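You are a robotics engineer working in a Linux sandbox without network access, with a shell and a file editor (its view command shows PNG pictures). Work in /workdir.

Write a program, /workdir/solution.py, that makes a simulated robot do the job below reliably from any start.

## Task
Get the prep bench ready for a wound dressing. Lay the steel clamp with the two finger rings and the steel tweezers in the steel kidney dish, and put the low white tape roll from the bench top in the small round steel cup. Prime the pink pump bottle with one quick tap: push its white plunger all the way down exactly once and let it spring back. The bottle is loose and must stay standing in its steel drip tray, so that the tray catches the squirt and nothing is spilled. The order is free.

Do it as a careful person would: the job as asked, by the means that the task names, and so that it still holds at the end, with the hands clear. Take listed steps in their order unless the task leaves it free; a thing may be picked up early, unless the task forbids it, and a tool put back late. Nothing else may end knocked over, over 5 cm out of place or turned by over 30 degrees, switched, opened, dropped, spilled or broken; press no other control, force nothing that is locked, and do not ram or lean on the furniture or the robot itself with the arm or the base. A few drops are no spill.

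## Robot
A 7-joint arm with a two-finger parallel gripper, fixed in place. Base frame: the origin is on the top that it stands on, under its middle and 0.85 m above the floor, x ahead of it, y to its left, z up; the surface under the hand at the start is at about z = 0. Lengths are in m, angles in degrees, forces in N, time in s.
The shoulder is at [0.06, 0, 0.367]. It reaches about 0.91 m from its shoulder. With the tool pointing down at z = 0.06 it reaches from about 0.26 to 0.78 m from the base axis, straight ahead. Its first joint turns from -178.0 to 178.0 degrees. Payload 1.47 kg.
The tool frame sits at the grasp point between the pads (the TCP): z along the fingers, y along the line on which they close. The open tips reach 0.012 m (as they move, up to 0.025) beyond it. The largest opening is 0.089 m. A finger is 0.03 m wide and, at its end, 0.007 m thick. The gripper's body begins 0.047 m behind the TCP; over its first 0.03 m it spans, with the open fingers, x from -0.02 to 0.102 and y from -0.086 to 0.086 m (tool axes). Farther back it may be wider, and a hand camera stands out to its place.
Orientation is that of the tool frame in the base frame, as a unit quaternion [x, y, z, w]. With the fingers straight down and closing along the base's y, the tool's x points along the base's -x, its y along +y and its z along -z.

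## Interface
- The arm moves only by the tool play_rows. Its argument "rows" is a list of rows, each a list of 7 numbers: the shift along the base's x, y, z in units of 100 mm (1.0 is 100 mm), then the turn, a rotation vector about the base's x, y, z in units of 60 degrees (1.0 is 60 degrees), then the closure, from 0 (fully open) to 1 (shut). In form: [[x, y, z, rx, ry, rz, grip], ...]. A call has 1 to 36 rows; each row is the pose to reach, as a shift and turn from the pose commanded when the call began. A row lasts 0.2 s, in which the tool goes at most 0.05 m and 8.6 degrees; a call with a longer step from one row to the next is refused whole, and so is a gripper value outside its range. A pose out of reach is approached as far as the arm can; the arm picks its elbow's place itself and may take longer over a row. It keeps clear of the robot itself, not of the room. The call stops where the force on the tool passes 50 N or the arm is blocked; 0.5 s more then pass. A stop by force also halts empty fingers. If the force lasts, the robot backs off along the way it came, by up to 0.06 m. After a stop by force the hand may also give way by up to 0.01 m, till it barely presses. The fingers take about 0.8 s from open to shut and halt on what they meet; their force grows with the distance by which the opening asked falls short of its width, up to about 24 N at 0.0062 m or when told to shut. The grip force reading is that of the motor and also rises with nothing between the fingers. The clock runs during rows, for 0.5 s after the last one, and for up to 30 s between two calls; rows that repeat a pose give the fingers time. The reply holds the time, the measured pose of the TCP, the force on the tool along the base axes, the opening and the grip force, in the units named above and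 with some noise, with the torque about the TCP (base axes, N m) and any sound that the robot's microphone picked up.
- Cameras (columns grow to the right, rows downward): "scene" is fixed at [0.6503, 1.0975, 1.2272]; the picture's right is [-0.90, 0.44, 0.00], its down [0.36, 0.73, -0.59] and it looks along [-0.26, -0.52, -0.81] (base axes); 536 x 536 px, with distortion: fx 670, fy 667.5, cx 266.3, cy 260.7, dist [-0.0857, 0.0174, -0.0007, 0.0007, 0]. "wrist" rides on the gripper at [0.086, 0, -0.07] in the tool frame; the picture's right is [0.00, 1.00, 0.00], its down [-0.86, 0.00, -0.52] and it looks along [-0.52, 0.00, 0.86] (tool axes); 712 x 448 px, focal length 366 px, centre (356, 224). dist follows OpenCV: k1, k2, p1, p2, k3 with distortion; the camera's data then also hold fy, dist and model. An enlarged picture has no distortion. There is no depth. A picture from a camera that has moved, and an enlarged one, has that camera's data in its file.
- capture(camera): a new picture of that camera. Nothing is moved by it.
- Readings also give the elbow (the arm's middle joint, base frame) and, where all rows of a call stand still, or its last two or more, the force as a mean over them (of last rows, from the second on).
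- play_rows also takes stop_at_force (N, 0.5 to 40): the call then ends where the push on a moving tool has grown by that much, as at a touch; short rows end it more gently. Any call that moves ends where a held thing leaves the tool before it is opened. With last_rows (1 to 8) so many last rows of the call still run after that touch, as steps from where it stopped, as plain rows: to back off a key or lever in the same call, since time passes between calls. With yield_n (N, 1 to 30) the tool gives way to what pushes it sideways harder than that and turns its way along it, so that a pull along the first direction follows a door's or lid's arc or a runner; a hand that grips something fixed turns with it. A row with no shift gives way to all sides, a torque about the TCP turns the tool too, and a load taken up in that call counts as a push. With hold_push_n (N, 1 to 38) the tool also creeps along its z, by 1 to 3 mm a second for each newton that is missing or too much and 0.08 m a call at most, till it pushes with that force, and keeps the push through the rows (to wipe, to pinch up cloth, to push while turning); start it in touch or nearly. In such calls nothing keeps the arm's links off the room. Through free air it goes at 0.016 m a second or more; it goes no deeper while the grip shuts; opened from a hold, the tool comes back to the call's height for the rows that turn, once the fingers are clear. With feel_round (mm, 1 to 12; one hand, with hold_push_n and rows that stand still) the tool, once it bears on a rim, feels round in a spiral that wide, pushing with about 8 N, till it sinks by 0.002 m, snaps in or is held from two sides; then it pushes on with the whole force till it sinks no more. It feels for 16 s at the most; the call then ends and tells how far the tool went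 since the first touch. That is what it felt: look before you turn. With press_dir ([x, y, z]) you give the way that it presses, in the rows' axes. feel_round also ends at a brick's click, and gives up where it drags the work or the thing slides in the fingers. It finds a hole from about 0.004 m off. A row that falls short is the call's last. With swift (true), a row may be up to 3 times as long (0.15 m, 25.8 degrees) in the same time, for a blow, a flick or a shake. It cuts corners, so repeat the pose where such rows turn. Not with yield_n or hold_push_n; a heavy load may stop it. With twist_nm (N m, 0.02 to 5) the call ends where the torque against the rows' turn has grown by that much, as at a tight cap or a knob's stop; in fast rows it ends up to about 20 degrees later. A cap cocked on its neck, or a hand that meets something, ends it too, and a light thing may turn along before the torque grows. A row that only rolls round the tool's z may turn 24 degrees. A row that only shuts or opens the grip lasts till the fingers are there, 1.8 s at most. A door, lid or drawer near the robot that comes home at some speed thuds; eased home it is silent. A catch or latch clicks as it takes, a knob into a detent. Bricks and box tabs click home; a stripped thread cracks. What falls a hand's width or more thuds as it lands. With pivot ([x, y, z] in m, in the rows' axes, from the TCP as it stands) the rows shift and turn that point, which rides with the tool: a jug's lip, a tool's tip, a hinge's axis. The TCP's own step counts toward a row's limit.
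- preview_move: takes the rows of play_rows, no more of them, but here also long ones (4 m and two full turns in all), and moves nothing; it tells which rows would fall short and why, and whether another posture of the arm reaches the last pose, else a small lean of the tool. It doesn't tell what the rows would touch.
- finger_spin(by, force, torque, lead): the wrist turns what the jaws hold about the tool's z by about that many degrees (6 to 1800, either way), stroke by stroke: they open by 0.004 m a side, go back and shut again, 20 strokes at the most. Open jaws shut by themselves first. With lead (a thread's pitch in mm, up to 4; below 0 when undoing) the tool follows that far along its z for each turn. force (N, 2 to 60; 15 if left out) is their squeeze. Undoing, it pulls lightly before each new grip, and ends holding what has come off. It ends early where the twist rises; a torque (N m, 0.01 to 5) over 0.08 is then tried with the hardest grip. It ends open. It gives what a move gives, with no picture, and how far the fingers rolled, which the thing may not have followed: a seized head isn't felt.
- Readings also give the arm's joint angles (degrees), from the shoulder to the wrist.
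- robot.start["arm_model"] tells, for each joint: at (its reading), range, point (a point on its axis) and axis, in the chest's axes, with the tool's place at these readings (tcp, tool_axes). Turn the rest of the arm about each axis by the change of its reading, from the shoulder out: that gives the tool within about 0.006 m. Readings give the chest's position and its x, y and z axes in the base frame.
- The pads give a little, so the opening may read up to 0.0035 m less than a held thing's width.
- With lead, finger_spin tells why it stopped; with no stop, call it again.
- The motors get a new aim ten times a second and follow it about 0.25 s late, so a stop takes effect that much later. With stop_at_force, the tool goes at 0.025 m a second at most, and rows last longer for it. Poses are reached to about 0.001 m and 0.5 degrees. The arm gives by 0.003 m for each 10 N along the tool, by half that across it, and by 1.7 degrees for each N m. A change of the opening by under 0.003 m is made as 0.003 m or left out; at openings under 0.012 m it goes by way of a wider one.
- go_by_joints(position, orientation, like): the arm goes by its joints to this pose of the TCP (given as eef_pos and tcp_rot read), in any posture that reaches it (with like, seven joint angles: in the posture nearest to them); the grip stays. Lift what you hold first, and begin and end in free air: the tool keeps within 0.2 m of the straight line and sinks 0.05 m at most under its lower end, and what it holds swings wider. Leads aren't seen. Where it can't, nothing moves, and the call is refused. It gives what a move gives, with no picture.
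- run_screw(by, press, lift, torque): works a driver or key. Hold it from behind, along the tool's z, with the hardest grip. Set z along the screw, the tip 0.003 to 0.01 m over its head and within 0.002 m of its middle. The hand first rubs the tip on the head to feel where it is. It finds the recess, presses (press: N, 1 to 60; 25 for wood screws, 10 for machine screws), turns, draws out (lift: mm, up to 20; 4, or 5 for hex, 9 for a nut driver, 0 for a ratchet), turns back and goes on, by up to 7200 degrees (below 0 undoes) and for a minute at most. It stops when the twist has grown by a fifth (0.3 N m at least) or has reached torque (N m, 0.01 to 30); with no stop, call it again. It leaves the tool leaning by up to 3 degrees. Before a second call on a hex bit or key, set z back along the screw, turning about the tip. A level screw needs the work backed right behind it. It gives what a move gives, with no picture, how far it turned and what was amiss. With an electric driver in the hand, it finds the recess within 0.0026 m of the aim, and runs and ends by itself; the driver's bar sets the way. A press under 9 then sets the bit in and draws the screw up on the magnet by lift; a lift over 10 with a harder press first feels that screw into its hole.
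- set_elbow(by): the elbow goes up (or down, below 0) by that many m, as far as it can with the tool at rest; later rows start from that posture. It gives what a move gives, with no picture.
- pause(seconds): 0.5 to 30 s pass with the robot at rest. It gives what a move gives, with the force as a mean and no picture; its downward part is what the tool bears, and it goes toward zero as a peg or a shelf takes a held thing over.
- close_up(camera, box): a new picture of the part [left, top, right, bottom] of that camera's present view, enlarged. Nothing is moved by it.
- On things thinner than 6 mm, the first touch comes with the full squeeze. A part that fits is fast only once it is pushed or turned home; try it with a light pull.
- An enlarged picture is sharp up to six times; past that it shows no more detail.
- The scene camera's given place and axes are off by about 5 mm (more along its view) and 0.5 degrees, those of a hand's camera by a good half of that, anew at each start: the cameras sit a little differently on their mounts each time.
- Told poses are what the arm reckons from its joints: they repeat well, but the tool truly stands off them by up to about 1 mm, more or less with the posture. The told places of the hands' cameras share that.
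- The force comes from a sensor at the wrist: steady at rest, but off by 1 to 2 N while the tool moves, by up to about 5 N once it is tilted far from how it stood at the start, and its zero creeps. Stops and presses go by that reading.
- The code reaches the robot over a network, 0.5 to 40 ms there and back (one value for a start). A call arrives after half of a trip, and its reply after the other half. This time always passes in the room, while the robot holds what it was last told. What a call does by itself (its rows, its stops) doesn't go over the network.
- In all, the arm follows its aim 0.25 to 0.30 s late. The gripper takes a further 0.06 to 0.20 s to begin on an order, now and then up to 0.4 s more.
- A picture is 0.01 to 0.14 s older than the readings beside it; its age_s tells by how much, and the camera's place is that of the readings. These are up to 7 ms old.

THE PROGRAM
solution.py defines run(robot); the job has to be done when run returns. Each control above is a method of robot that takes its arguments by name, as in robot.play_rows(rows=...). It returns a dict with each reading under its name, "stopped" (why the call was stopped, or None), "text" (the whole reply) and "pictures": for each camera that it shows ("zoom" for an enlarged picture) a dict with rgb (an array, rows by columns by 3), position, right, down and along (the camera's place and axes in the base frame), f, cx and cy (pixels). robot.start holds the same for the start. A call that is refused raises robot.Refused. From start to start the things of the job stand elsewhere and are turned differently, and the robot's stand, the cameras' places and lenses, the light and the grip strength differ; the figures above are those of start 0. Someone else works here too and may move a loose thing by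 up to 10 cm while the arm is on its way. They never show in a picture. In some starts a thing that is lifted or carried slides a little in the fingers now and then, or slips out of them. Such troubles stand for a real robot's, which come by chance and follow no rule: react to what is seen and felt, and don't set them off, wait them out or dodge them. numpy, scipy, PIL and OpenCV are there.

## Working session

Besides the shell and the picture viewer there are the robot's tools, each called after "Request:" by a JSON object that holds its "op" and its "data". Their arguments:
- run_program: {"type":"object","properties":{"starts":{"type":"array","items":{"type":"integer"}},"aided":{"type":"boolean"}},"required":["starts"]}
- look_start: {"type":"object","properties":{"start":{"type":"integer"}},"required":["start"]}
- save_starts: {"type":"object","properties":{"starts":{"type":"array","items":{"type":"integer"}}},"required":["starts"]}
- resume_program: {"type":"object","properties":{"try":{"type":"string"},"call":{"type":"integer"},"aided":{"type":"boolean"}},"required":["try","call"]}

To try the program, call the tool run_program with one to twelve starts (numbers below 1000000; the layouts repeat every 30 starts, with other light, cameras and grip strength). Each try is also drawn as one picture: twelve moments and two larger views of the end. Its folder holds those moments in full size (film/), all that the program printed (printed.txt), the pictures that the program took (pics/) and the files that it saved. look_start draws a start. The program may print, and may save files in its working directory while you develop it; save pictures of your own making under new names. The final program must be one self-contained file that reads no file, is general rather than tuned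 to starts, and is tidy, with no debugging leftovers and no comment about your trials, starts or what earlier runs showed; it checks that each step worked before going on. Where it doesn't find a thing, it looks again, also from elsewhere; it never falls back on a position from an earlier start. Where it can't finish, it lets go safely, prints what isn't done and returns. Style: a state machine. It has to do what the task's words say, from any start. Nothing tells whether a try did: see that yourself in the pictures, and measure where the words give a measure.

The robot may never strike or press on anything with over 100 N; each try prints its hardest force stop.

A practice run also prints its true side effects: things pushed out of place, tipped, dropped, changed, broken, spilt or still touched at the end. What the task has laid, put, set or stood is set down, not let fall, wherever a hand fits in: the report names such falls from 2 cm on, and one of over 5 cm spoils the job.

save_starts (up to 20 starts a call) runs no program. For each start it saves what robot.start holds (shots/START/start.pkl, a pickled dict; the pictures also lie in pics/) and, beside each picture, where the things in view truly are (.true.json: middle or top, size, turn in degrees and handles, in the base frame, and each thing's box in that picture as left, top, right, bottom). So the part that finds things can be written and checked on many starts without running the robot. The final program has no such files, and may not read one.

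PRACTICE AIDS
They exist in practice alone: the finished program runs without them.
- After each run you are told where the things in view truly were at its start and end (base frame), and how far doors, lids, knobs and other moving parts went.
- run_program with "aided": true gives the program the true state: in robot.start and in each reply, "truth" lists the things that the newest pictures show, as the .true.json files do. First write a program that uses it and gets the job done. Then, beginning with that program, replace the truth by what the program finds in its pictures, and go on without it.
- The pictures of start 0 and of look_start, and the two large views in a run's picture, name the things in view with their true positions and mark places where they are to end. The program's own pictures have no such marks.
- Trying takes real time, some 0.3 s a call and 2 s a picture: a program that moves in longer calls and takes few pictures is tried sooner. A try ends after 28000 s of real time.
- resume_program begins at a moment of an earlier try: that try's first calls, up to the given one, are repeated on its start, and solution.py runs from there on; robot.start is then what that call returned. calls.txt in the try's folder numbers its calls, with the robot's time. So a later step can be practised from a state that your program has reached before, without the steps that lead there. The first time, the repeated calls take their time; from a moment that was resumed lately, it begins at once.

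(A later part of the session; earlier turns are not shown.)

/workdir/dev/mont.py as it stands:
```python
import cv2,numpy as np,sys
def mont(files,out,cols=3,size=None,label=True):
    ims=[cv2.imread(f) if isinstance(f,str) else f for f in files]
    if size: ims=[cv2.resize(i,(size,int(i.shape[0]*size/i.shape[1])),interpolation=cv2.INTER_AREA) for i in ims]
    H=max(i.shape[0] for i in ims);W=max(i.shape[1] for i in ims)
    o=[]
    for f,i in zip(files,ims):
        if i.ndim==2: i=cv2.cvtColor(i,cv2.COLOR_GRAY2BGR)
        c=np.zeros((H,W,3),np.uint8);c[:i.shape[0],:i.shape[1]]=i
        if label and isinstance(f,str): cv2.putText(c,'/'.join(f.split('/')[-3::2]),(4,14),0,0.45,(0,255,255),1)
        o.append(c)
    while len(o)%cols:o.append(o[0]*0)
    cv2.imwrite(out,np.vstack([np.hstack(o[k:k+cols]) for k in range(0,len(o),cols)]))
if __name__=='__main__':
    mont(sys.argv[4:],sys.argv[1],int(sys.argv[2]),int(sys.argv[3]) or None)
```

Request:
{"op": "run_program", "data": {"starts": [48,49,50,51,52,53,54,55,56,57]}}

```text
start 48: the program ran to its end; ended at 242 s after 182 calls; force stops 1, the hardest at 50 N; side effects: none; picture: runs/027_start48/film.png
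truly, at the start (base frame, m): artery clamp middle [0.267, -0.004, 0.003], turned -101.0 degrees; steel kidney dish middle [0.621, 0.186, 0.019], turned 22.0 degrees; dressing forceps middle [0.518, 0.016, 0.004], turned -78.0 degrees; white surgical tape middle [0.398, -0.075, 0.013], turned -40.0 degrees; steel gallipot middle [0.404, 0.291, 0.021], turned -109.0 degrees; skin antiseptic pump head middle [0.841, 0.01, 0.188], slid to -0.0 (shut 0.0, open 0.018)
truly, at the end (base frame, m): artery clamp middle [0.61, 0.19, 0.013], turned -164.0 degrees; steel kidney dish middle [0.624, 0.186, 0.019], turned 21.0 degrees; dressing forceps middle [0.627, 0.183, 0.007], turned 24.0 degrees; white surgical tape middle [0.404, 0.29, 0.017], turned -77.0 degrees; steel gallipot middle [0.404, 0.291, 0.021], turned -109.0 degrees; skin antiseptic pump head middle [0.841, 0.01, 0.188], slid to -0.0 (shut 0.0, open 0.018); skin antiseptic pump middle [0.86, 0.01, 0.082], turned -90.0 degrees; steel instrument tray middle [0.83, 0.01, 0.012], turned 0.0 degrees; specimen pot cap middle [0.87, 0.23, 0.063], turned 0.0 degrees; beige surgical tape middle [0.63, -0.06, 0.013], turned -90.0 degrees; specimen pot middle [0.87, 0.23, 0.033], turned 0.0 degrees; dermatoscope middle [1.03, 0.26, 0.089], turned 0.0 degrees
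truly, parts that move: skin antiseptic pump head slides from 0 (shut) to 18 (open) mm: -0 at the start, -0 to 2.9 on the way, -0 at the end; vortex speed dial turns from 0 (shut) to 200 (open) degrees: 0 at the start, 0 to 0 on the way, 0 at the end; vortex mixer switch turns from -7 (shut) to 7 (open) degrees: -7 at the start, -7 to -7 on the way, -7 at the end; dosing pump start key slides from 0 (shut) to 4 (open) mm: -0 at the start, -0 to -0 on the way, -0 at the end; analyser run key slides from 0 (shut) to 4 (open) mm: -0 at the start, -0 to -0 on the way, -0 at the end; dosing pump volume dial turns from 0 (shut) to 240 (open) degrees: 0 at the start, 0 to 0 on the way, 0 at the end; top drug drawer slides from 0 (shut) to 400 (open) mm: 0 at the start, 0 to 0 on the way, 0 at the end; dermatoscope button slides from 0 (shut) to 4 (open) mm: -0 at the start, -0 to -0 on the way, -0 at the end
Done: lay the tweezers in the kidney dish.
Done: lay the clamp in the kidney dish.
Done: put the white tape roll in the steel cup.
Done: prime the pump bottle.

start 49: the program ran to its end; ended at 244 s after 170 calls; force stops 0; side effects: none; picture: runs/027_start49/film.png
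truly, at the start (base frame, m): artery clamp middle [0.22, 0.249, 0.003], turned 138.0 degrees; steel kidney dish middle [0.259, 0.484, 0.019], turned 24.0 degrees; dressing forceps middle [0.298, 0.348, 0.004], turned 58.0 degrees; white surgical tape middle [0.45, 0.403, 0.013], turned -170.0 degrees; steel gallipot middle [0.035, 0.406, 0.021], turned 34.0 degrees; skin antiseptic pump head middle [0.587, 0.531, 0.188], slid to -0.0 (shut 0.0, open 0.018); saline tank lid middle [0.022, 0.747, 0.323], turned to -0.0 degrees (shut 0.0, open 105.0); surface wipe tub middle [0.108, 0.851, 0.615], turned 46.0 degrees; dosing pump volume dial middle [-0.025, 0.654, 0.1], turned to 0.0 degrees (shut 0.0, open 240.0); vortex speed dial middle [-0.017, 0.443, 0.046], turned to 0.0 degrees (shut 0.0, open 200.0); dosing pump start key middle [0.127, 0.715, 0.14], slid to -0.0 (shut 0.0, open 0.004); vortex mixer switch middle [-0.058, 0.408, 0.046], turned to -7.0 degrees (shut -7.0, open 7.0); vortex mixer middle [-0.089, 0.484, 0.062], turned 45.0 degrees
truly, at the end (base frame, m): artery clamp middle [0.245, 0.483, 0.014], turned -161.0 degrees; steel kidney dish middle [0.259, 0.481, 0.019], turned 23.0 degrees; dressing forceps middle [0.261, 0.48, 0.007], turned 23.0 degrees; white surgical tape middle [0.036, 0.406, 0.017], turned 136.0 degrees; steel gallipot middle [0.035, 0.406, 0.021], turned 34.0 degrees; skin antiseptic pump head middle [0.587, 0.531, 0.188], slid to -0.0 (shut 0.0, open 0.018); skin antiseptic pump middle [0.601, 0.545, 0.082], turned -45.0 degrees; steel instrument tray middle [0.58, 0.524, 0.012], turned 45.0 degrees; specimen pot cap middle [0.452, 0.707, 0.063], turned 45.0 degrees; beige surgical tape middle [0.488, 0.333, 0.013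], turned -45.0 degrees; specimen pot middle [0.452, 0.707, 0.033], turned 45.0 degrees; dermatoscope middle [0.544, 0.842, 0.089], turned 45.0 degrees
truly, parts that move: skin antiseptic pump head slides from 0 (shut) to 18 (open) mm: -0 at the start, -0 to 8.5 on the way, -0 at the end; saline tank lid turns from 0 (shut) to 105 (open) degrees: -0 at the start, -0 to -0 on the way, -0 at the end; dosing pump volume dial turns from 0 (shut) to 240 (open) degrees: 0 at the start, 0 to 0 on the way, 0 at the end; vortex speed dial turns from 0 (shut) to 200 (open) degrees: 0 at the start, 0 to 0 on the way, 0 at the end; dosing pump start key slides from 0 (shut) to 4 (open) mm: -0 at the start, -0 to -0 on the way, -0 at the end; vortex mixer switch turns from -7 (shut) to 7 (open) degrees: -7 at the start, -7 to -7 on the way, -7 at the end; analyser run key slides from 0 (shut) to 4 (open) mm: -0 at the start, -0 to -0 on the way, -0 at the end; dermatoscope button slides from 0 (shut) to 4 (open) mm: -0 at the start, -0 to -0 on the way, -0 at the end
Done: lay the tweezers in the kidney dish.
Done: lay the clamp in the kidney dish.
Done: put the white tape roll in the steel cup.
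Done: prime the pump bottle.

start 50: the program ran to its end; ended at 293 s after 225 calls; force stops 0; side effects: none; picture: runs/027_start50/film.png
truly, at the start (base frame, m): artery clamp middle [0.18, 0.257, 0.003], turned -148.0 degrees; steel kidney dish middle [0.32, 0.628, 0.019], turned 47.0 degrees; dressing forceps middle [0.365, 0.386, 0.004], turned -68.0 degrees; white surgical tape middle [0.35, 0.53, 0.013], turned 150.0 degrees; steel gallipot middle [0.195, 0.518, 0.021], turned 134.0 degrees; skin antiseptic pump head middle [0.587, 0.602, 0.188], slid to -0.0 (shut 0.0, open 0.018)
truly, at the end (base frame, m): artery clamp middle [0.309, 0.627, 0.013], turned -138.0 degrees; steel kidney dish middle [0.322, 0.628, 0.019], turned 46.0 degrees; dressing forceps middle [0.324, 0.626, 0.007], turned -134.0 degrees; white surgical tape middle [0.196, 0.518, 0.017], turned 149.0 degrees; steel gallipot middle [0.195, 0.518, 0.021], turned 134.0 degrees; skin antiseptic pump head middle [0.588, 0.602, 0.188], slid to -0.0 (shut 0.0, open 0.018); dosing pump start key middle [0.127, 0.785, 0.14], slid to -0.0 (shut 0.0, open 0.004); specimen pot cap middle [0.452, 0.778, 0.063], turned 45.0 degrees; saline tank lid middle [0.022, 0.817, 0.323], turned to -0.0 degrees (shut 0.0, open 105.0); specimen pot middle [0.452, 0.778, 0.033], turned 45.0 degrees; skin antiseptic pump middle [0.601, 0.616, 0.082], turned -45.0 degrees; beige surgical tape middle [0.488, 0.403, 0.013], turned -45.0 degrees; saline dosing pump middle [0.096, 0.75, 0.16], turned 45.0 degrees; one percent lidocaine vial middle [0.099, 0.396, 0.03], turned 55.0 degrees; steel instrument tray middle [0.58, 0.594, 0.012], turned 45.0 degrees; dosing pump volume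 dial middle [-0.025, 0.725, 0.1], turned to 0.0 degrees (shut 0.0, open 240.0)
truly, parts that move: skin antiseptic pump head slides from 0 (shut) to 18 (open) mm: -0 at the start, -0 to 2 on the way, -0 at the end; dosing pump start key slides from 0 (shut) to 4 (open) mm: -0 at the start, -0 to -0 on the way, -0 at the end; saline tank lid turns from 0 (shut) to 105 (open) degrees: -0 at the start, -0 to -0 on the way, -0 at the end; dermatoscope button slides from 0 (shut) to 4 (open) mm: -0 at the start, -0 to -0 on the way, -0 at the end; dosing pump volume dial turns from 0 (shut) to 240 (open) degrees: 0 at the start, 0 to 0 on the way, 0 at the end; top dressing drawer slides from 0 (shut) to 400 (open) mm: 0 at the start, 0 to 0 on the way, 0 at the end; vortex speed dial turns from 0 (shut) to 200 (open) degrees: 0 at the start, 0 to 0 on the way, 0 at the end; top drug drawer slides from 0 (shut) to 400 (open) mm: 0 at the start, 0 to 0 on the way, 0 at the end
Done: lay the tweezers in the kidney dish.
Done: lay the clamp in the kidney dish.
Done: put the white tape roll in the steel cup.
Done: prime the pump bottle.

start 51: the program ran to its end; ended at 255 s after 190 calls; force stops 0; side effects: none; picture: runs/027_start51/film.png
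truly, at the start (base frame, m): artery clamp middle [0.257, 0.155, 0.003], turned -174.0 degrees; steel kidney dish middle [0.345, 0.545, 0.019], turned -105.0 degrees; dressing forceps middle [0.395, 0.287, 0.004], turned 137.0 degrees; white surgical tape middle [0.309, 0.284, 0.013], turned 71.0 degrees; steel gallipot middle [0.131, 0.26, 0.021], turned -126.0 degrees; skin antiseptic pump head middle [0.623, 0.566, 0.188], slid to -0.0 (shut 0.0, open 0.018); electrode box middle [-0.111, 0.612, 0.585], turned 44.0 degrees; one percent lidocaine vial middle [0.134, 0.361, 0.03], turned 55.0 degrees; two percent lidocaine vial middle [0.049, 0.347, 0.03], turned 35.0 degrees; vortex speed dial middle [0.019, 0.479, 0.046], turned to 0.0 degrees (shut 0.0, open 200.0); vortex mixer switch middle [-0.022, 0.444, 0.046], turned to -7.0 degrees (shut -7.0, open 7.0); cefazolin vial middle [0.007, 0.262, 0.029], turned 45.0 degrees; vortex mixer middle [-0.053, 0.52, 0.062], turned 45.0 degrees; analyser run key middle [-0.138, 0.343, 0.055], slid to -0.0 (shut 0.0, open 0.004)
truly, at the end (base frame, m): artery clamp middle [0.354, 0.537, 0.011], turned -94.0 degrees; steel kidney dish middle [0.342, 0.547, 0.019], turned -104.0 degrees; dressing forceps middle [0.338, 0.549, 0.007], turned 75.0 degrees; steel gallipot middle [0.131, 0.26, 0.021], turned -126.0 degrees; skin antiseptic pump head middle [0.623, 0.567, 0.188], slid to -0.0 (shut 0.0, open 0.018); skin antiseptic pump middle [0.636, 0.58, 0.082], turned -45.0 degrees; steel instrument tray middle [0.615, 0.559, 0.012], turned 45.0 degrees; specimen pot cap middle [0.488, 0.743, 0.063], turned 45.0 degrees; beige surgical tape middle [0.523, 0.368, 0.013], turned -45.0 degrees; specimen pot middle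 [0.488, 0.743, 0.033], turned 45.0 degrees; dermatoscope middle [0.579, 0.877, 0.089], turned 45.0 degrees
truly, parts that move: skin antiseptic pump head slides from 0 (shut) to 18 (open) mm: -0 at the start, -0 to 11 on the way, -0 at the end; vortex speed dial turns from 0 (shut) to 200 (open) degrees: 0 at the start, 0 to 0 on the way, 0 at the end; vortex mixer switch turns from -7 (shut) to 7 (open) degrees: -7 at the start, -7 to -7 on the way, -7 at the end; analyser run key slides from 0 (shut) to 4 (open) mm: -0 at the start, -0 to -0 on the way, -0 at the end; dosing pump start key slides from 0 (shut) to 4 (open) mm: -0 at the start, -0 to -0 on the way, -0 at the end; dermatoscope button slides from 0 (shut) to 4 (open) mm: -0 at the start, -0 to -0 on the way, -0 at the end; top drug drawer slides from 0 (shut) to 400 (open) mm: 0 at the start, 0 to 0 on the way, 0 at the end; top dressing drawer slides from 0 (shut) to 400 (open) mm: 0 at the start, 0 to 0 on the way, 0 at the end
Done: lay the tweezers in the kidney dish.
Done: lay the clamp in the kidney dish.
Done: put the white tape roll in the steel cup.
Done: prime the pump bottle.

start 52: the program ran to its end; ended at 636 s after 468 calls; force stops 1, the hardest at 50 N; side effects: none; picture: runs/027_start52/film.png
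truly, at the start (base frame, m): artery clamp middle [1.194, -0.046, 0.003], turned -98.0 degrees; steel kidney dish middle [0.852, -0.166, 0.019], turned 177.0 degrees; dressing forceps middle [1.034, -0.022, 0.004], turned -89.0 degrees; white surgical tape middle [0.963, 0.068, 0.013], turned 119.0 degrees; steel gallipot middle [0.921, -0.046, 0.021], turned -33.0 degrees; skin antiseptic pump head middle [0.659, 0.04, 0.188], slid to -0.0 (shut 0.0, open 0.018); dermatoscope button middle [0.47, -0.192, 0.1], slid to -0.0 (shut 0.0, open 0.004); dermatoscope middle [0.47, -0.21, 0.089], turned -180.0 degrees; skin antiseptic pump middle [0.64, 0.04, 0.082], turned 90.0 degrees; white gauze swab middle [0.246, 0.053, 0.003], its own corners [[0.301, 0.003, 0.003], [0.292, 0.102, 0.003], [0.193, 0.102, 0.004], [0.201, 0.003, 0.003]], 100% lying open; specimen pot cap middle [0.63, -0.18, 0.063], turned -180.0 degrees; swab scale middle [0.325, -0.23, 0.009], turned -180.0 degrees
truly, at the end (base frame, m): artery clamp middle [1.194, -0.046, 0.003], turned -98.0 degrees; steel kidney dish middle [0.852, -0.166, 0.019], turned 177.0 degrees; dressing forceps middle [1.034, -0.022, 0.004], turned -89.0 degrees; white surgical tape middle [0.963, 0.068, 0.013], turned 119.0 degrees; steel gallipot middle [0.921, -0.046, 0.021], turned -33.0 degrees; skin antiseptic pump head middle [0.659, 0.04, 0.188], slid to -0.0 (shut 0.0, open 0.018); skin antiseptic pump middle [0.64, 0.04, 0.082], turned 90.0 degrees; steel instrument tray middle [0.67, 0.04, 0.012], turned -180.0 degrees; specimen pot cap middle [0.63, -0.18, 0.063], turned -180.0 degrees; dermatoscope button middle [0.47, -0.192, 0.1], slid to -0.0 (shut 0.0, open 0.004); specimen pot middle [0.63, -0.18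, 0.033], turned -180.0 degrees; beige surgical tape middle [0.87, 0.11, 0.013], turned 90.0 degrees; dermatoscope middle [0.47, -0.21, 0.089], turned -180.0 degrees
truly, parts that move: skin antiseptic pump head slides from 0 (shut) to 18 (open) mm: -0 at the start, -0 to 4.6 on the way, -0 at the end; dermatoscope button slides from 0 (shut) to 4 (open) mm: -0 at the start, -0 to -0 on the way, -0 at the end; swab scale tare button slides from 0 (shut) to 2 (open) mm: -0 at the start, -0 to -0 on the way, -0 at the end; dosing pump start key slides from 0 (shut) to 4 (open) mm: -0 at the start, -0 to -0 on the way, -0 at the end; label print key slides from 0 (shut) to 4 (open) mm: -0 at the start, -0 to -0 on the way, -0 at the end; label printer lid turns from 0 (shut) to 100 (open) degrees: -0 at the start, -0 to -0 on the way, -0 at the end; saline tank lid turns from 0 (shut) to 105 (open) degrees: -0 at the start, -0 to -0 on the way, -0 at the end; vortex speed dial turns from 0 (shut) to 200 (open) degrees: 0 at the start, 0 to 0 on the way, 0 at the end
NOT done: lay the tweezers in the kidney dish; the place is out of reach, or there is no clear way to it.
NOT done: lay the clamp in the kidney dish; the clamp is nowhere to be seen.
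NOT done: put the white tape roll in the steel cup; the place is out of reach, or there is no clear way to it.
Done: prime the pump bottle.

start 53: the program ran to its end; ended at 250 s after 196 calls; force stops 0; side effects: none; picture: runs/027_start53/film.png
truly, at the start (base frame, m): artery clamp middle [0.264, 0.164, 0.003], turned 88.0 degrees; steel kidney dish middle [0.289, 0.548, 0.019], turned -133.0 degrees; dressing forceps middle [0.432, 0.299, 0.004], turned -149.0 degrees; white surgical tape middle [0.388, 0.429, 0.013], turned -43.0 degrees; steel gallipot middle [0.312, 0.344, 0.021], turned -95.0 degrees; skin antiseptic pump head middle [0.623, 0.566, 0.188], slid to -0.0 (shut 0.0, open 0.018); chlorhexidine bottle middle [-0.018, 0.691, 0.595], turned 42.0 degrees; saline tank lid middle [0.058, 0.782, 0.323], turned to -0.0 degrees (shut 0.0, open 105.0); hand rub bottle middle [0.05, 0.779, 0.61], turned 56.0 degrees; electrode box middle [-0.111, 0.612, 0.585], turned 44.0 degrees; dosing pump start key middle [0.162, 0.75, 0.14], slid to -0.0 (shut 0.0, open 0.004); one percent lidocaine vial middle [0.134, 0.361, 0.03], turned 55.0 degrees
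truly, at the end (base frame, m): artery clamp middle [0.306, 0.549, 0.012], turned 37.0 degrees; steel kidney dish middle [0.291, 0.552, 0.019], turned -132.0 degrees; dressing forceps middle [0.29, 0.557, 0.007], turned -134.0 degrees; white surgical tape middle [0.312, 0.344, 0.017], turned -47.0 degrees; steel gallipot middle [0.312, 0.344, 0.021], turned -95.0 degrees; skin antiseptic pump head middle [0.623, 0.567, 0.188], slid to -0.0 (shut 0.0, open 0.018); skin antiseptic pump middle [0.636, 0.58, 0.082], turned -45.0 degrees; specimen pot cap middle [0.488, 0.743, 0.063], turned 45.0 degrees; steel instrument tray middle [0.615, 0.559, 0.012], turned 45.0 degrees; specimen pot middle [0.488, 0.743, 0.033], turned 45.0 degrees; beige surgical tape middle [0.523, 0.368, 0.013], turned -45.0 degrees; dermatoscope button middle [0.592, 0.864, 0.1], slid to -0.0 (shut 0.0, open 0.004); dermatoscope middle [0.579, 0.877, 0.089], turned 45.0 degrees
truly, parts that move: skin antiseptic pump head slides from 0 (shut) to 18 (open) mm: -0 at the start, -0 to 9.4 on the way, -0 at the end; saline tank lid turns from 0 (shut) to 105 (open) degrees: -0 at the start, -0 to -0 on the way, -0 at the end; dosing pump start key slides from 0 (shut) to 4 (open) mm: -0 at the start, -0 to -0 on the way, -0 at the end; vortex speed dial turns from 0 (shut) to 200 (open) degrees: 0 at the start, 0 to 0 on the way, 0 at the end; top dressing drawer slides from 0 (shut) to 400 (open) mm: 0 at the start, 0 to 0 on the way, 0 at the end; top drug drawer slides from 0 (shut) to 400 (open) mm: 0 at the start, 0 to 0 on the way, 0 at the end; vortex mixer switch turns from -7 (shut) to 7 (open) degrees: -7 at the start, -7 to -7 on the way, -7 at the end; dosing pump volume dial turns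 from 0 (shut) to 240 (open) degrees: 0 at the start, 0 to 0 on the way, 0 at the end
Done: lay the tweezers in the kidney dish.
Done: lay the clamp in the kidney dish.
Done: put the white tape roll in the steel cup.
Done: prime the pump bottle.

start 54: the program ran to its end; ended at 228 s after 161 calls; force stops 0; side effects: none; picture: runs/027_start54/film.png
truly, at the start (base frame, m): artery clamp middle [0.12, -0.387, 0.003], turned 6.0 degrees; steel kidney dish middle [0.173, -0.535, 0.019], turned 16.0 degrees; dressing forceps middle [0.087, -0.198, 0.004], turned -11.0 degrees; white surgical tape middle [0.006, -0.561, 0.013], turned 84.0 degrees; steel gallipot middle [0.297, -0.333, 0.021], turned -82.0 degrees; skin antiseptic pump head middle [0.01, -0.791, 0.188], slid to -0.0 (shut 0.0, open 0.018); one percent lidocaine vial middle [0.21, -0.3, 0.03], turned -80.0 degrees; two percent lidocaine vial middle [0.26, -0.23, 0.03], turned -100.0 degrees; vortex speed dial middle [0.375, -0.302, 0.046], turned to 0.0 degrees (shut 0.0, open 200.0); vortex mixer switch middle [0.379, -0.248, 0.046], turned to -7.0 degrees (shut -7.0, open 7.0); cefazolin vial middle [0.23, -0.14, 0.029], turned -90.0 degrees; chlorhexidine bottle middle [0.551, -0.426, 0.595], turned -93.0 degrees; electrode box middle [0.561, -0.305, 0.585], turned -91.0 degrees; saline tank lid middle [0.562, -0.544, 0.323], turned to -0.0 degrees (shut 0.0, open 105.0)
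truly, at the end (base frame, m): artery clamp middle [0.177, -0.532, 0.013], turned 25.0 degrees; steel kidney dish middle [0.17, -0.544, 0.019], turned 20.0 degrees; dressing forceps middle [0.169, -0.548, 0.007], turned 19.0 degrees; white surgical tape middle [0.296, -0.333, 0.017], turned 80.0 degrees; steel gallipot middle [0.297, -0.333, 0.021], turned -82.0 degrees; skin antiseptic pump head middle [0.01, -0.791, 0.188], slid to -0.0 (shut 0.0, open 0.018); skin antiseptic pump middle [0.01, -0.81, 0.082], turned -180.0 degrees; steel instrument tray middle [0.01, -0.78, 0.012], turned -90.0 degrees; specimen pot cap middle [0.23, -0.82, 0.063], turned -90.0 degrees; beige surgical tape middle [-0.06, -0.58, 0.013], turned -180.0 degrees; specimen pot middle [0.23, -0.82, 0.033], turned -90.0 degrees; dermatoscope button middle [0.242, -0.98, 0.1], slid to -0.0 (shut 0.0, open 0.004); dermatoscope middle [0.26, -0.98, 0.089], turned -90.0 degrees
truly, parts that move: skin antiseptic pump head slides from 0 (shut) to 18 (open) mm: -0 at the start, -0 to 9.3 on the way, -0 at the end; vortex speed dial turns from 0 (shut) to 200 (open) degrees: 0 at the start, 0 to 0 on the way, 0 at the end; vortex mixer switch turns from -7 (shut) to 7 (open) degrees: -7 at the start, -7 to -7 on the way, -7 at the end; saline tank lid turns from 0 (shut) to 105 (open) degrees: -0 at the start, -0 to -0 on the way, -0 at the end; dosing pump start key slides from 0 (shut) to 4 (open) mm: -0 at the start, -0 to -0 on the way, -0 at the end; dosing pump volume dial turns from 0 (shut) to 240 (open) degrees: 0 at the start, 0 to 0 on the way, 0 at the end; analyser run key slides from 0 (shut) to 4 (open) mm: -0 at the start, -0 to -0 on the way, -0 at the end; top drug drawer slides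 from 0 (shut) to 400 (open) mm: 0 at the start, 0 to 0 on the way, 0 at the end
Done: lay the tweezers in the kidney dish.
Done: lay the clamp in the kidney dish.
Done: put the white tape roll in the steel cup.
Done: prime the pump bottle.

start 55: the program ran to its end; ended at 274 s after 194 calls; force stops 1, the hardest at 50 N; side effects: none; picture: runs/027_start55/film.png
truly, at the start (base frame, m): artery clamp middle [0.336, 0.22, 0.003], turned 136.0 degrees; steel kidney dish middle [0.369, 0.599, 0.019], turned -132.0 degrees; dressing forceps middle [0.409, 0.308, 0.004], turned 144.0 degrees; white surgical tape middle [0.392, 0.444, 0.013], turned -106.0 degrees; steel gallipot middle [0.181, 0.221, 0.021], turned 164.0 degrees; skin antiseptic pump head middle [0.623, 0.566, 0.188], slid to -0.0 (shut 0.0, open 0.018)
truly, at the end (base frame, m): artery clamp middle [0.368, 0.586, 0.013], turned -126.0 degrees; steel kidney dish middle [0.369, 0.6, 0.019], turned -131.0 degrees; dressing forceps middle [0.367, 0.603, 0.007], turned 47.0 degrees; white surgical tape middle [0.182, 0.22, 0.017], turned -107.0 degrees; steel gallipot middle [0.181, 0.221, 0.021], turned 164.0 degrees; skin antiseptic pump head middle [0.623, 0.566, 0.188], slid to -0.0 (shut 0.0, open 0.018); skin antiseptic pump middle [0.636, 0.58, 0.082], turned -45.0 degrees; steel instrument tray middle [0.615, 0.559, 0.012], turned 45.0 degrees; beige surgical tape middle [0.523, 0.368, 0.013], turned -45.0 degrees; specimen pot cap middle [0.488, 0.743, 0.063], turned 45.0 degrees; specimen pot middle [0.488, 0.743, 0.033], turned 45.0 degrees
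truly, parts that move: skin antiseptic pump head slides from 0 (shut) to 18 (open) mm: -0 at the start, -0 to 3.7 on the way, -0 at the end; dosing pump start key slides from 0 (shut) to 4 (open) mm: -0 at the start, -0 to -0 on the way, -0 at the end; label printer lid turns from 0 (shut) to 100 (open) degrees: -0 at the start, -0 to -0 on the way, -0 at the end; label print key slides from 0 (shut) to 4 (open) mm: -0 at the start, -0 to -0 on the way, -0 at the end; vortex speed dial turns from 0 (shut) to 200 (open) degrees: 0 at the start, 0 to 0 on the way, 0 at the end; vortex mixer switch turns from -7 (shut) to 7 (open) degrees: -7 at the start, -7 to -7 on the way, -7 at the end; top drug drawer slides from 0 (shut) to 400 (open) mm: 0 at the start, 0 to 0 on the way, 0 at the end; middle drug drawer slides from 0 (shut) to 400 (open) mm: 0 at the start, 0 to 0 on the way, 0 at the end
Done: lay the tweezers in the kidney dish.
Done: lay the clamp in the kidney dish.
Done: put the white tape roll in the steel cup.
Done: prime the pump bottle.

start 56: the program ran to its end; ended at 377 s after 271 calls; force stops 0; side effects: none; picture: runs/027_start56/film.png
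truly, at the start (base frame, m): artery clamp middle [0.124, 0.165, 0.003], turned 97.0 degrees; steel kidney dish middle [0.32, 0.557, 0.019], turned 47.0 degrees; dressing forceps middle [0.293, 0.335, 0.004], turned 29.0 degrees; white surgical tape middle [0.399, 0.315, 0.013], turned -85.0 degrees; steel gallipot middle [0.206, 0.388, 0.021], turned 84.0 degrees; skin antiseptic pump head middle [0.587, 0.531, 0.188], slid to -0.0 (shut 0.0, open 0.018); beige surgical tape middle [0.488, 0.333, 0.013], turned -45.0 degrees
truly, at the end (base frame, m): artery clamp middle [0.309, 0.555, 0.013], turned -138.0 degrees; steel kidney dish middle [0.322, 0.558, 0.019], turned 46.0 degrees; dressing forceps middle [0.325, 0.554, 0.007], turned 46.0 degrees; white surgical tape middle [0.205, 0.388, 0.017], turned -52.0 degrees; steel gallipot middle [0.206, 0.388, 0.021], turned 84.0 degrees; skin antiseptic pump head middle [0.587, 0.531, 0.188], slid to -0.0 (shut 0.0, open 0.018); dosing pump start key middle [0.127, 0.715, 0.14], slid to -0.0 (shut 0.0, open 0.004); specimen pot cap middle [0.452, 0.707, 0.063], turned 45.0 degrees; specimen pot middle [0.452, 0.707, 0.033], turned 45.0 degrees; saline dosing pump middle [0.096, 0.679, 0.16], turned 45.0 degrees; one percent lidocaine vial middle [0.099, 0.325, 0.03], turned 55.0 degrees; skin antiseptic pump middle [0.601, 0.545, 0.082], turned -45.0 degrees; vortex speed dial middle [-0.017, 0.443, 0.046], turned to 0.0 degrees (shut 0.0, open 200.0); beige surgical tape middle [0.488, 0.333, 0.013], turned -45.0 degrees; steel instrument tray middle [0.58, 0.524, 0.012], turned 45.0 degrees; label printer lid middle [0.254, 0.906, 0.103], turned to -0.0 degrees (shut 0.0, open 100.0)
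truly, parts that move: skin antiseptic pump head slides from 0 (shut) to 18 (open) mm: -0 at the start, -0 to 8 on the way, -0 at the end; dosing pump start key slides from 0 (shut) to 4 (open) mm: -0 at the start, -0 to -0 on the way, -0 at the end; dermatoscope button slides from 0 (shut) to 4 (open) mm: -0 at the start, -0 to -0 on the way, -0 at the end; label print key slides from 0 (shut) to 4 (open) mm: -0 at the start, -0 to -0 on the way, -0 at the end; label printer lid turns from 0 (shut) to 100 (open) degrees: -0 at the start, -0 to -0 on the way, -0 at the end; vortex speed dial turns from 0 (shut) to 200 (open) degrees: 0 at the start, 0 to 0 on the way, 0 at the end; vortex mixer switch turns from -7 (shut) to 7 (open) degrees: -7 at the start, -7 to -7 on the way, -7 at the end; top dressing drawer slides from 0 (shut) to 400 (open) mm: 0 at the start, 0 to 0 on the way, 0 at the end
Done: lay the tweezers in the kidney dish.
Done: lay the clamp in the kidney dish.
Done: put the white tape roll in the steel cup.
Done: prime the pump bottle.

start 57: the program ran to its end; ended at 255 s after 194 calls; force stops 0; side effects: none; picture: runs/027_start57/film.png
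truly, at the start (base frame, m): artery clamp middle [0.236, 0.193, 0.003], turned -12.0 degrees; steel kidney dish middle [0.321, 0.558, 0.019], turned 43.0 degrees; dressing forceps middle [0.39, 0.25, 0.004], turned -100.0 degrees; white surgical tape middle [0.291, 0.302, 0.013], turned 125.0 degrees; steel gallipot middle [0.09, 0.416, 0.021], turned -40.0 degrees; skin antiseptic pump head middle [0.623, 0.566, 0.188], slid to -0.0 (shut 0.0, open 0.018); electrode box middle [-0.111, 0.612, 0.585], turned 44.0 degrees; chlorhexidine bottle middle [-0.018, 0.691, 0.595], turned 42.0 degrees; saline tank lid middle [0.058, 0.782, 0.323], turned to -0.0 degrees (shut 0.0, open 105.0); vortex mixer switch middle [-0.022, 0.444, 0.046], turned to -7.0 degrees (shut -7.0, open 7.0); vortex speed dial middle [0.019, 0.479, 0.046], turned to 0.0 degrees (shut 0.0, open 200.0); vortex mixer middle [-0.053, 0.52, 0.062], turned 45.0 degrees; vortex mixer plug middle [-0.223, 0.689, 0.17], turned 45.0 degrees; blood count analyser middle [-0.237, 0.378, 0.125], turned 45.0 degrees; dosing pump volume dial middle [0.01, 0.69, 0.1], turned to 0.0 degrees (shut 0.0, open 240.0); analyser run key middle [-0.138, 0.343, 0.055], slid to -0.0 (shut 0.0, open 0.004)
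truly, at the end (base frame, m): steel kidney dish middle [0.322, 0.555, 0.019], turned 44.0 degrees; steel gallipot middle [0.09, 0.416, 0.021], turned -40.0 degrees; skin antiseptic pump head middle [0.623, 0.567, 0.188], slid to -0.0 (shut 0.0, open 0.018); skin antiseptic pump middle [0.637, 0.58, 0.082], turned -45.0 degrees; steel instrument tray middle [0.615, 0.559, 0.012], turned 45.0 degrees; beige surgical tape middle [0.523, 0.368, 0.013], turned -45.0 degrees; specimen pot cap middle [0.488, 0.743, 0.063], turned 45.0 degrees; specimen pot middle [0.488, 0.743, 0.033], turned 45.0 degrees; dermatoscope button middle [0.592, 0.864, 0.1], slid to -0.0 (shut 0.0, open 0.004); dermatoscope middle [0.579, 0.877, 0.089], turned 45.0 degrees
truly, parts that move: skin antiseptic pump head slides from 0 (shut) to 18 (open) mm: -0 at the start, -0 to 2.6 on the way, -0 at the end; saline tank lid turns from 0 (shut) to 105 (open) degrees: -0 at the start, -0 to -0 on the way, -0 at the end; vortex mixer switch turns from -7 (shut) to 7 (open) degrees: -7 at the start, -7 to -7 on the way, -7 at the end; vortex speed dial turns from 0 (shut) to 200 (open) degrees: 0 at the start, 0 to 0 on the way, 0 at the end; dosing pump volume dial turns from 0 (shut) to 240 (open) degrees: 0 at the start, 0 to 0 on the way, 0 at the end; analyser run key slides from 0 (shut) to 4 (open) mm: -0 at the start, -0 to -0 on the way, -0 at the end; dosing pump start key slides from 0 (shut) to 4 (open) mm: -0 at the start, -0 to -0 on the way, -0 at the end; top drug drawer slides from 0 (shut) to 400 (open) mm: 0 at the start, 0 to 0 on the way, 0 at the end
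Done: lay the tweezers in the kidney dish.
Done: lay the clamp in the kidney dish.
Done: put the white tape roll in the steel cup.
Done: prime the pump bottle.
```

```bash
cd /workdir; ls runs/027_start57 runs/027_start57/film; ls runs/027_start57/pics | grep png | tail -22 | tr '\n' ' '; tail -32 runs/027_start57/calls.txt | tr '\n' ';'
```

```text
runs/027_start57:
calls.txt
film
film.png
pics
printed.txt
solution.py

runs/027_start57/film:
00_0s.png
01_46s.png
02_57s.png
03_79s.png
04_92s.png
05_113s.png
06_129s.png
07_153s.png
08_173s.png
09_204s.png
10_228s.png
11_255s.png
126_wrist.png 131_wrist.png 139_wrist.png 141_wrist.png 143_wrist.png 148_wrist.png 150_wrist.png 152_wrist.png 155_wrist.png 169_wrist.png 173_wrist.png 180_wrist.png 185_wrist.png 187_wrist.png 189_wrist.png 192_wrist.png 196_wrist.png 203_wrist.png 207_wrist.png 212_wrist.png 216_wrist.png 221_wrist.png 163 217.9 s capture;164 218.8 s play_rows;165 218.8 s capture;166 219.4 s preview_move;167 221.7 s play_rows;168 221.7 s capture;169 222.9 s preview_move;170 223.9 s play_rows;171 225.0 s play_rows;172 225.0 s capture;173 226.7 s play_rows;174 228.2 s play_rows;175 229.9 s play_rows;176 230.1 s preview_move;177 232.6 s play_rows;178 232.6 s capture;179 234.4 s set_elbow;180 234.6 s preview_move;181 238.0 s play_rows;182 238.0 s capture;183 241.1 s set_elbow;184 241.3 s preview_move;185 242.2 s play_rows;186 242.2 s capture;187 244.7 s set_elbow;188 244.9 s preview_move;189 248.2 s play_rows;190 248.2 s capture;191 249.5 s set_elbow;192 249.8 s preview_move;193 254.7 s play_rows;194 254.7 s capture;
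```

View /workdir/runs/027_start57/film.png

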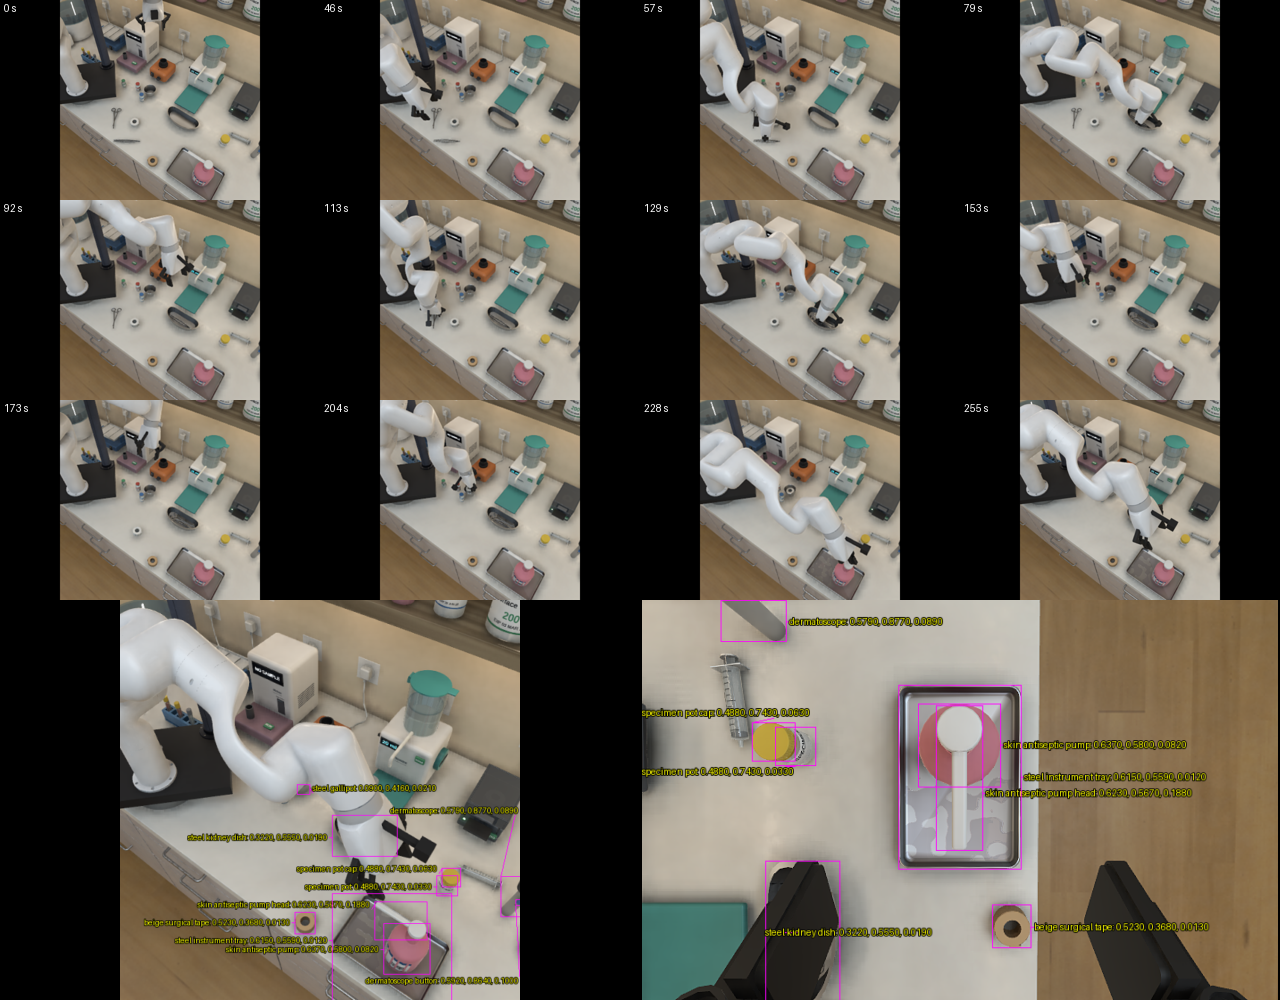

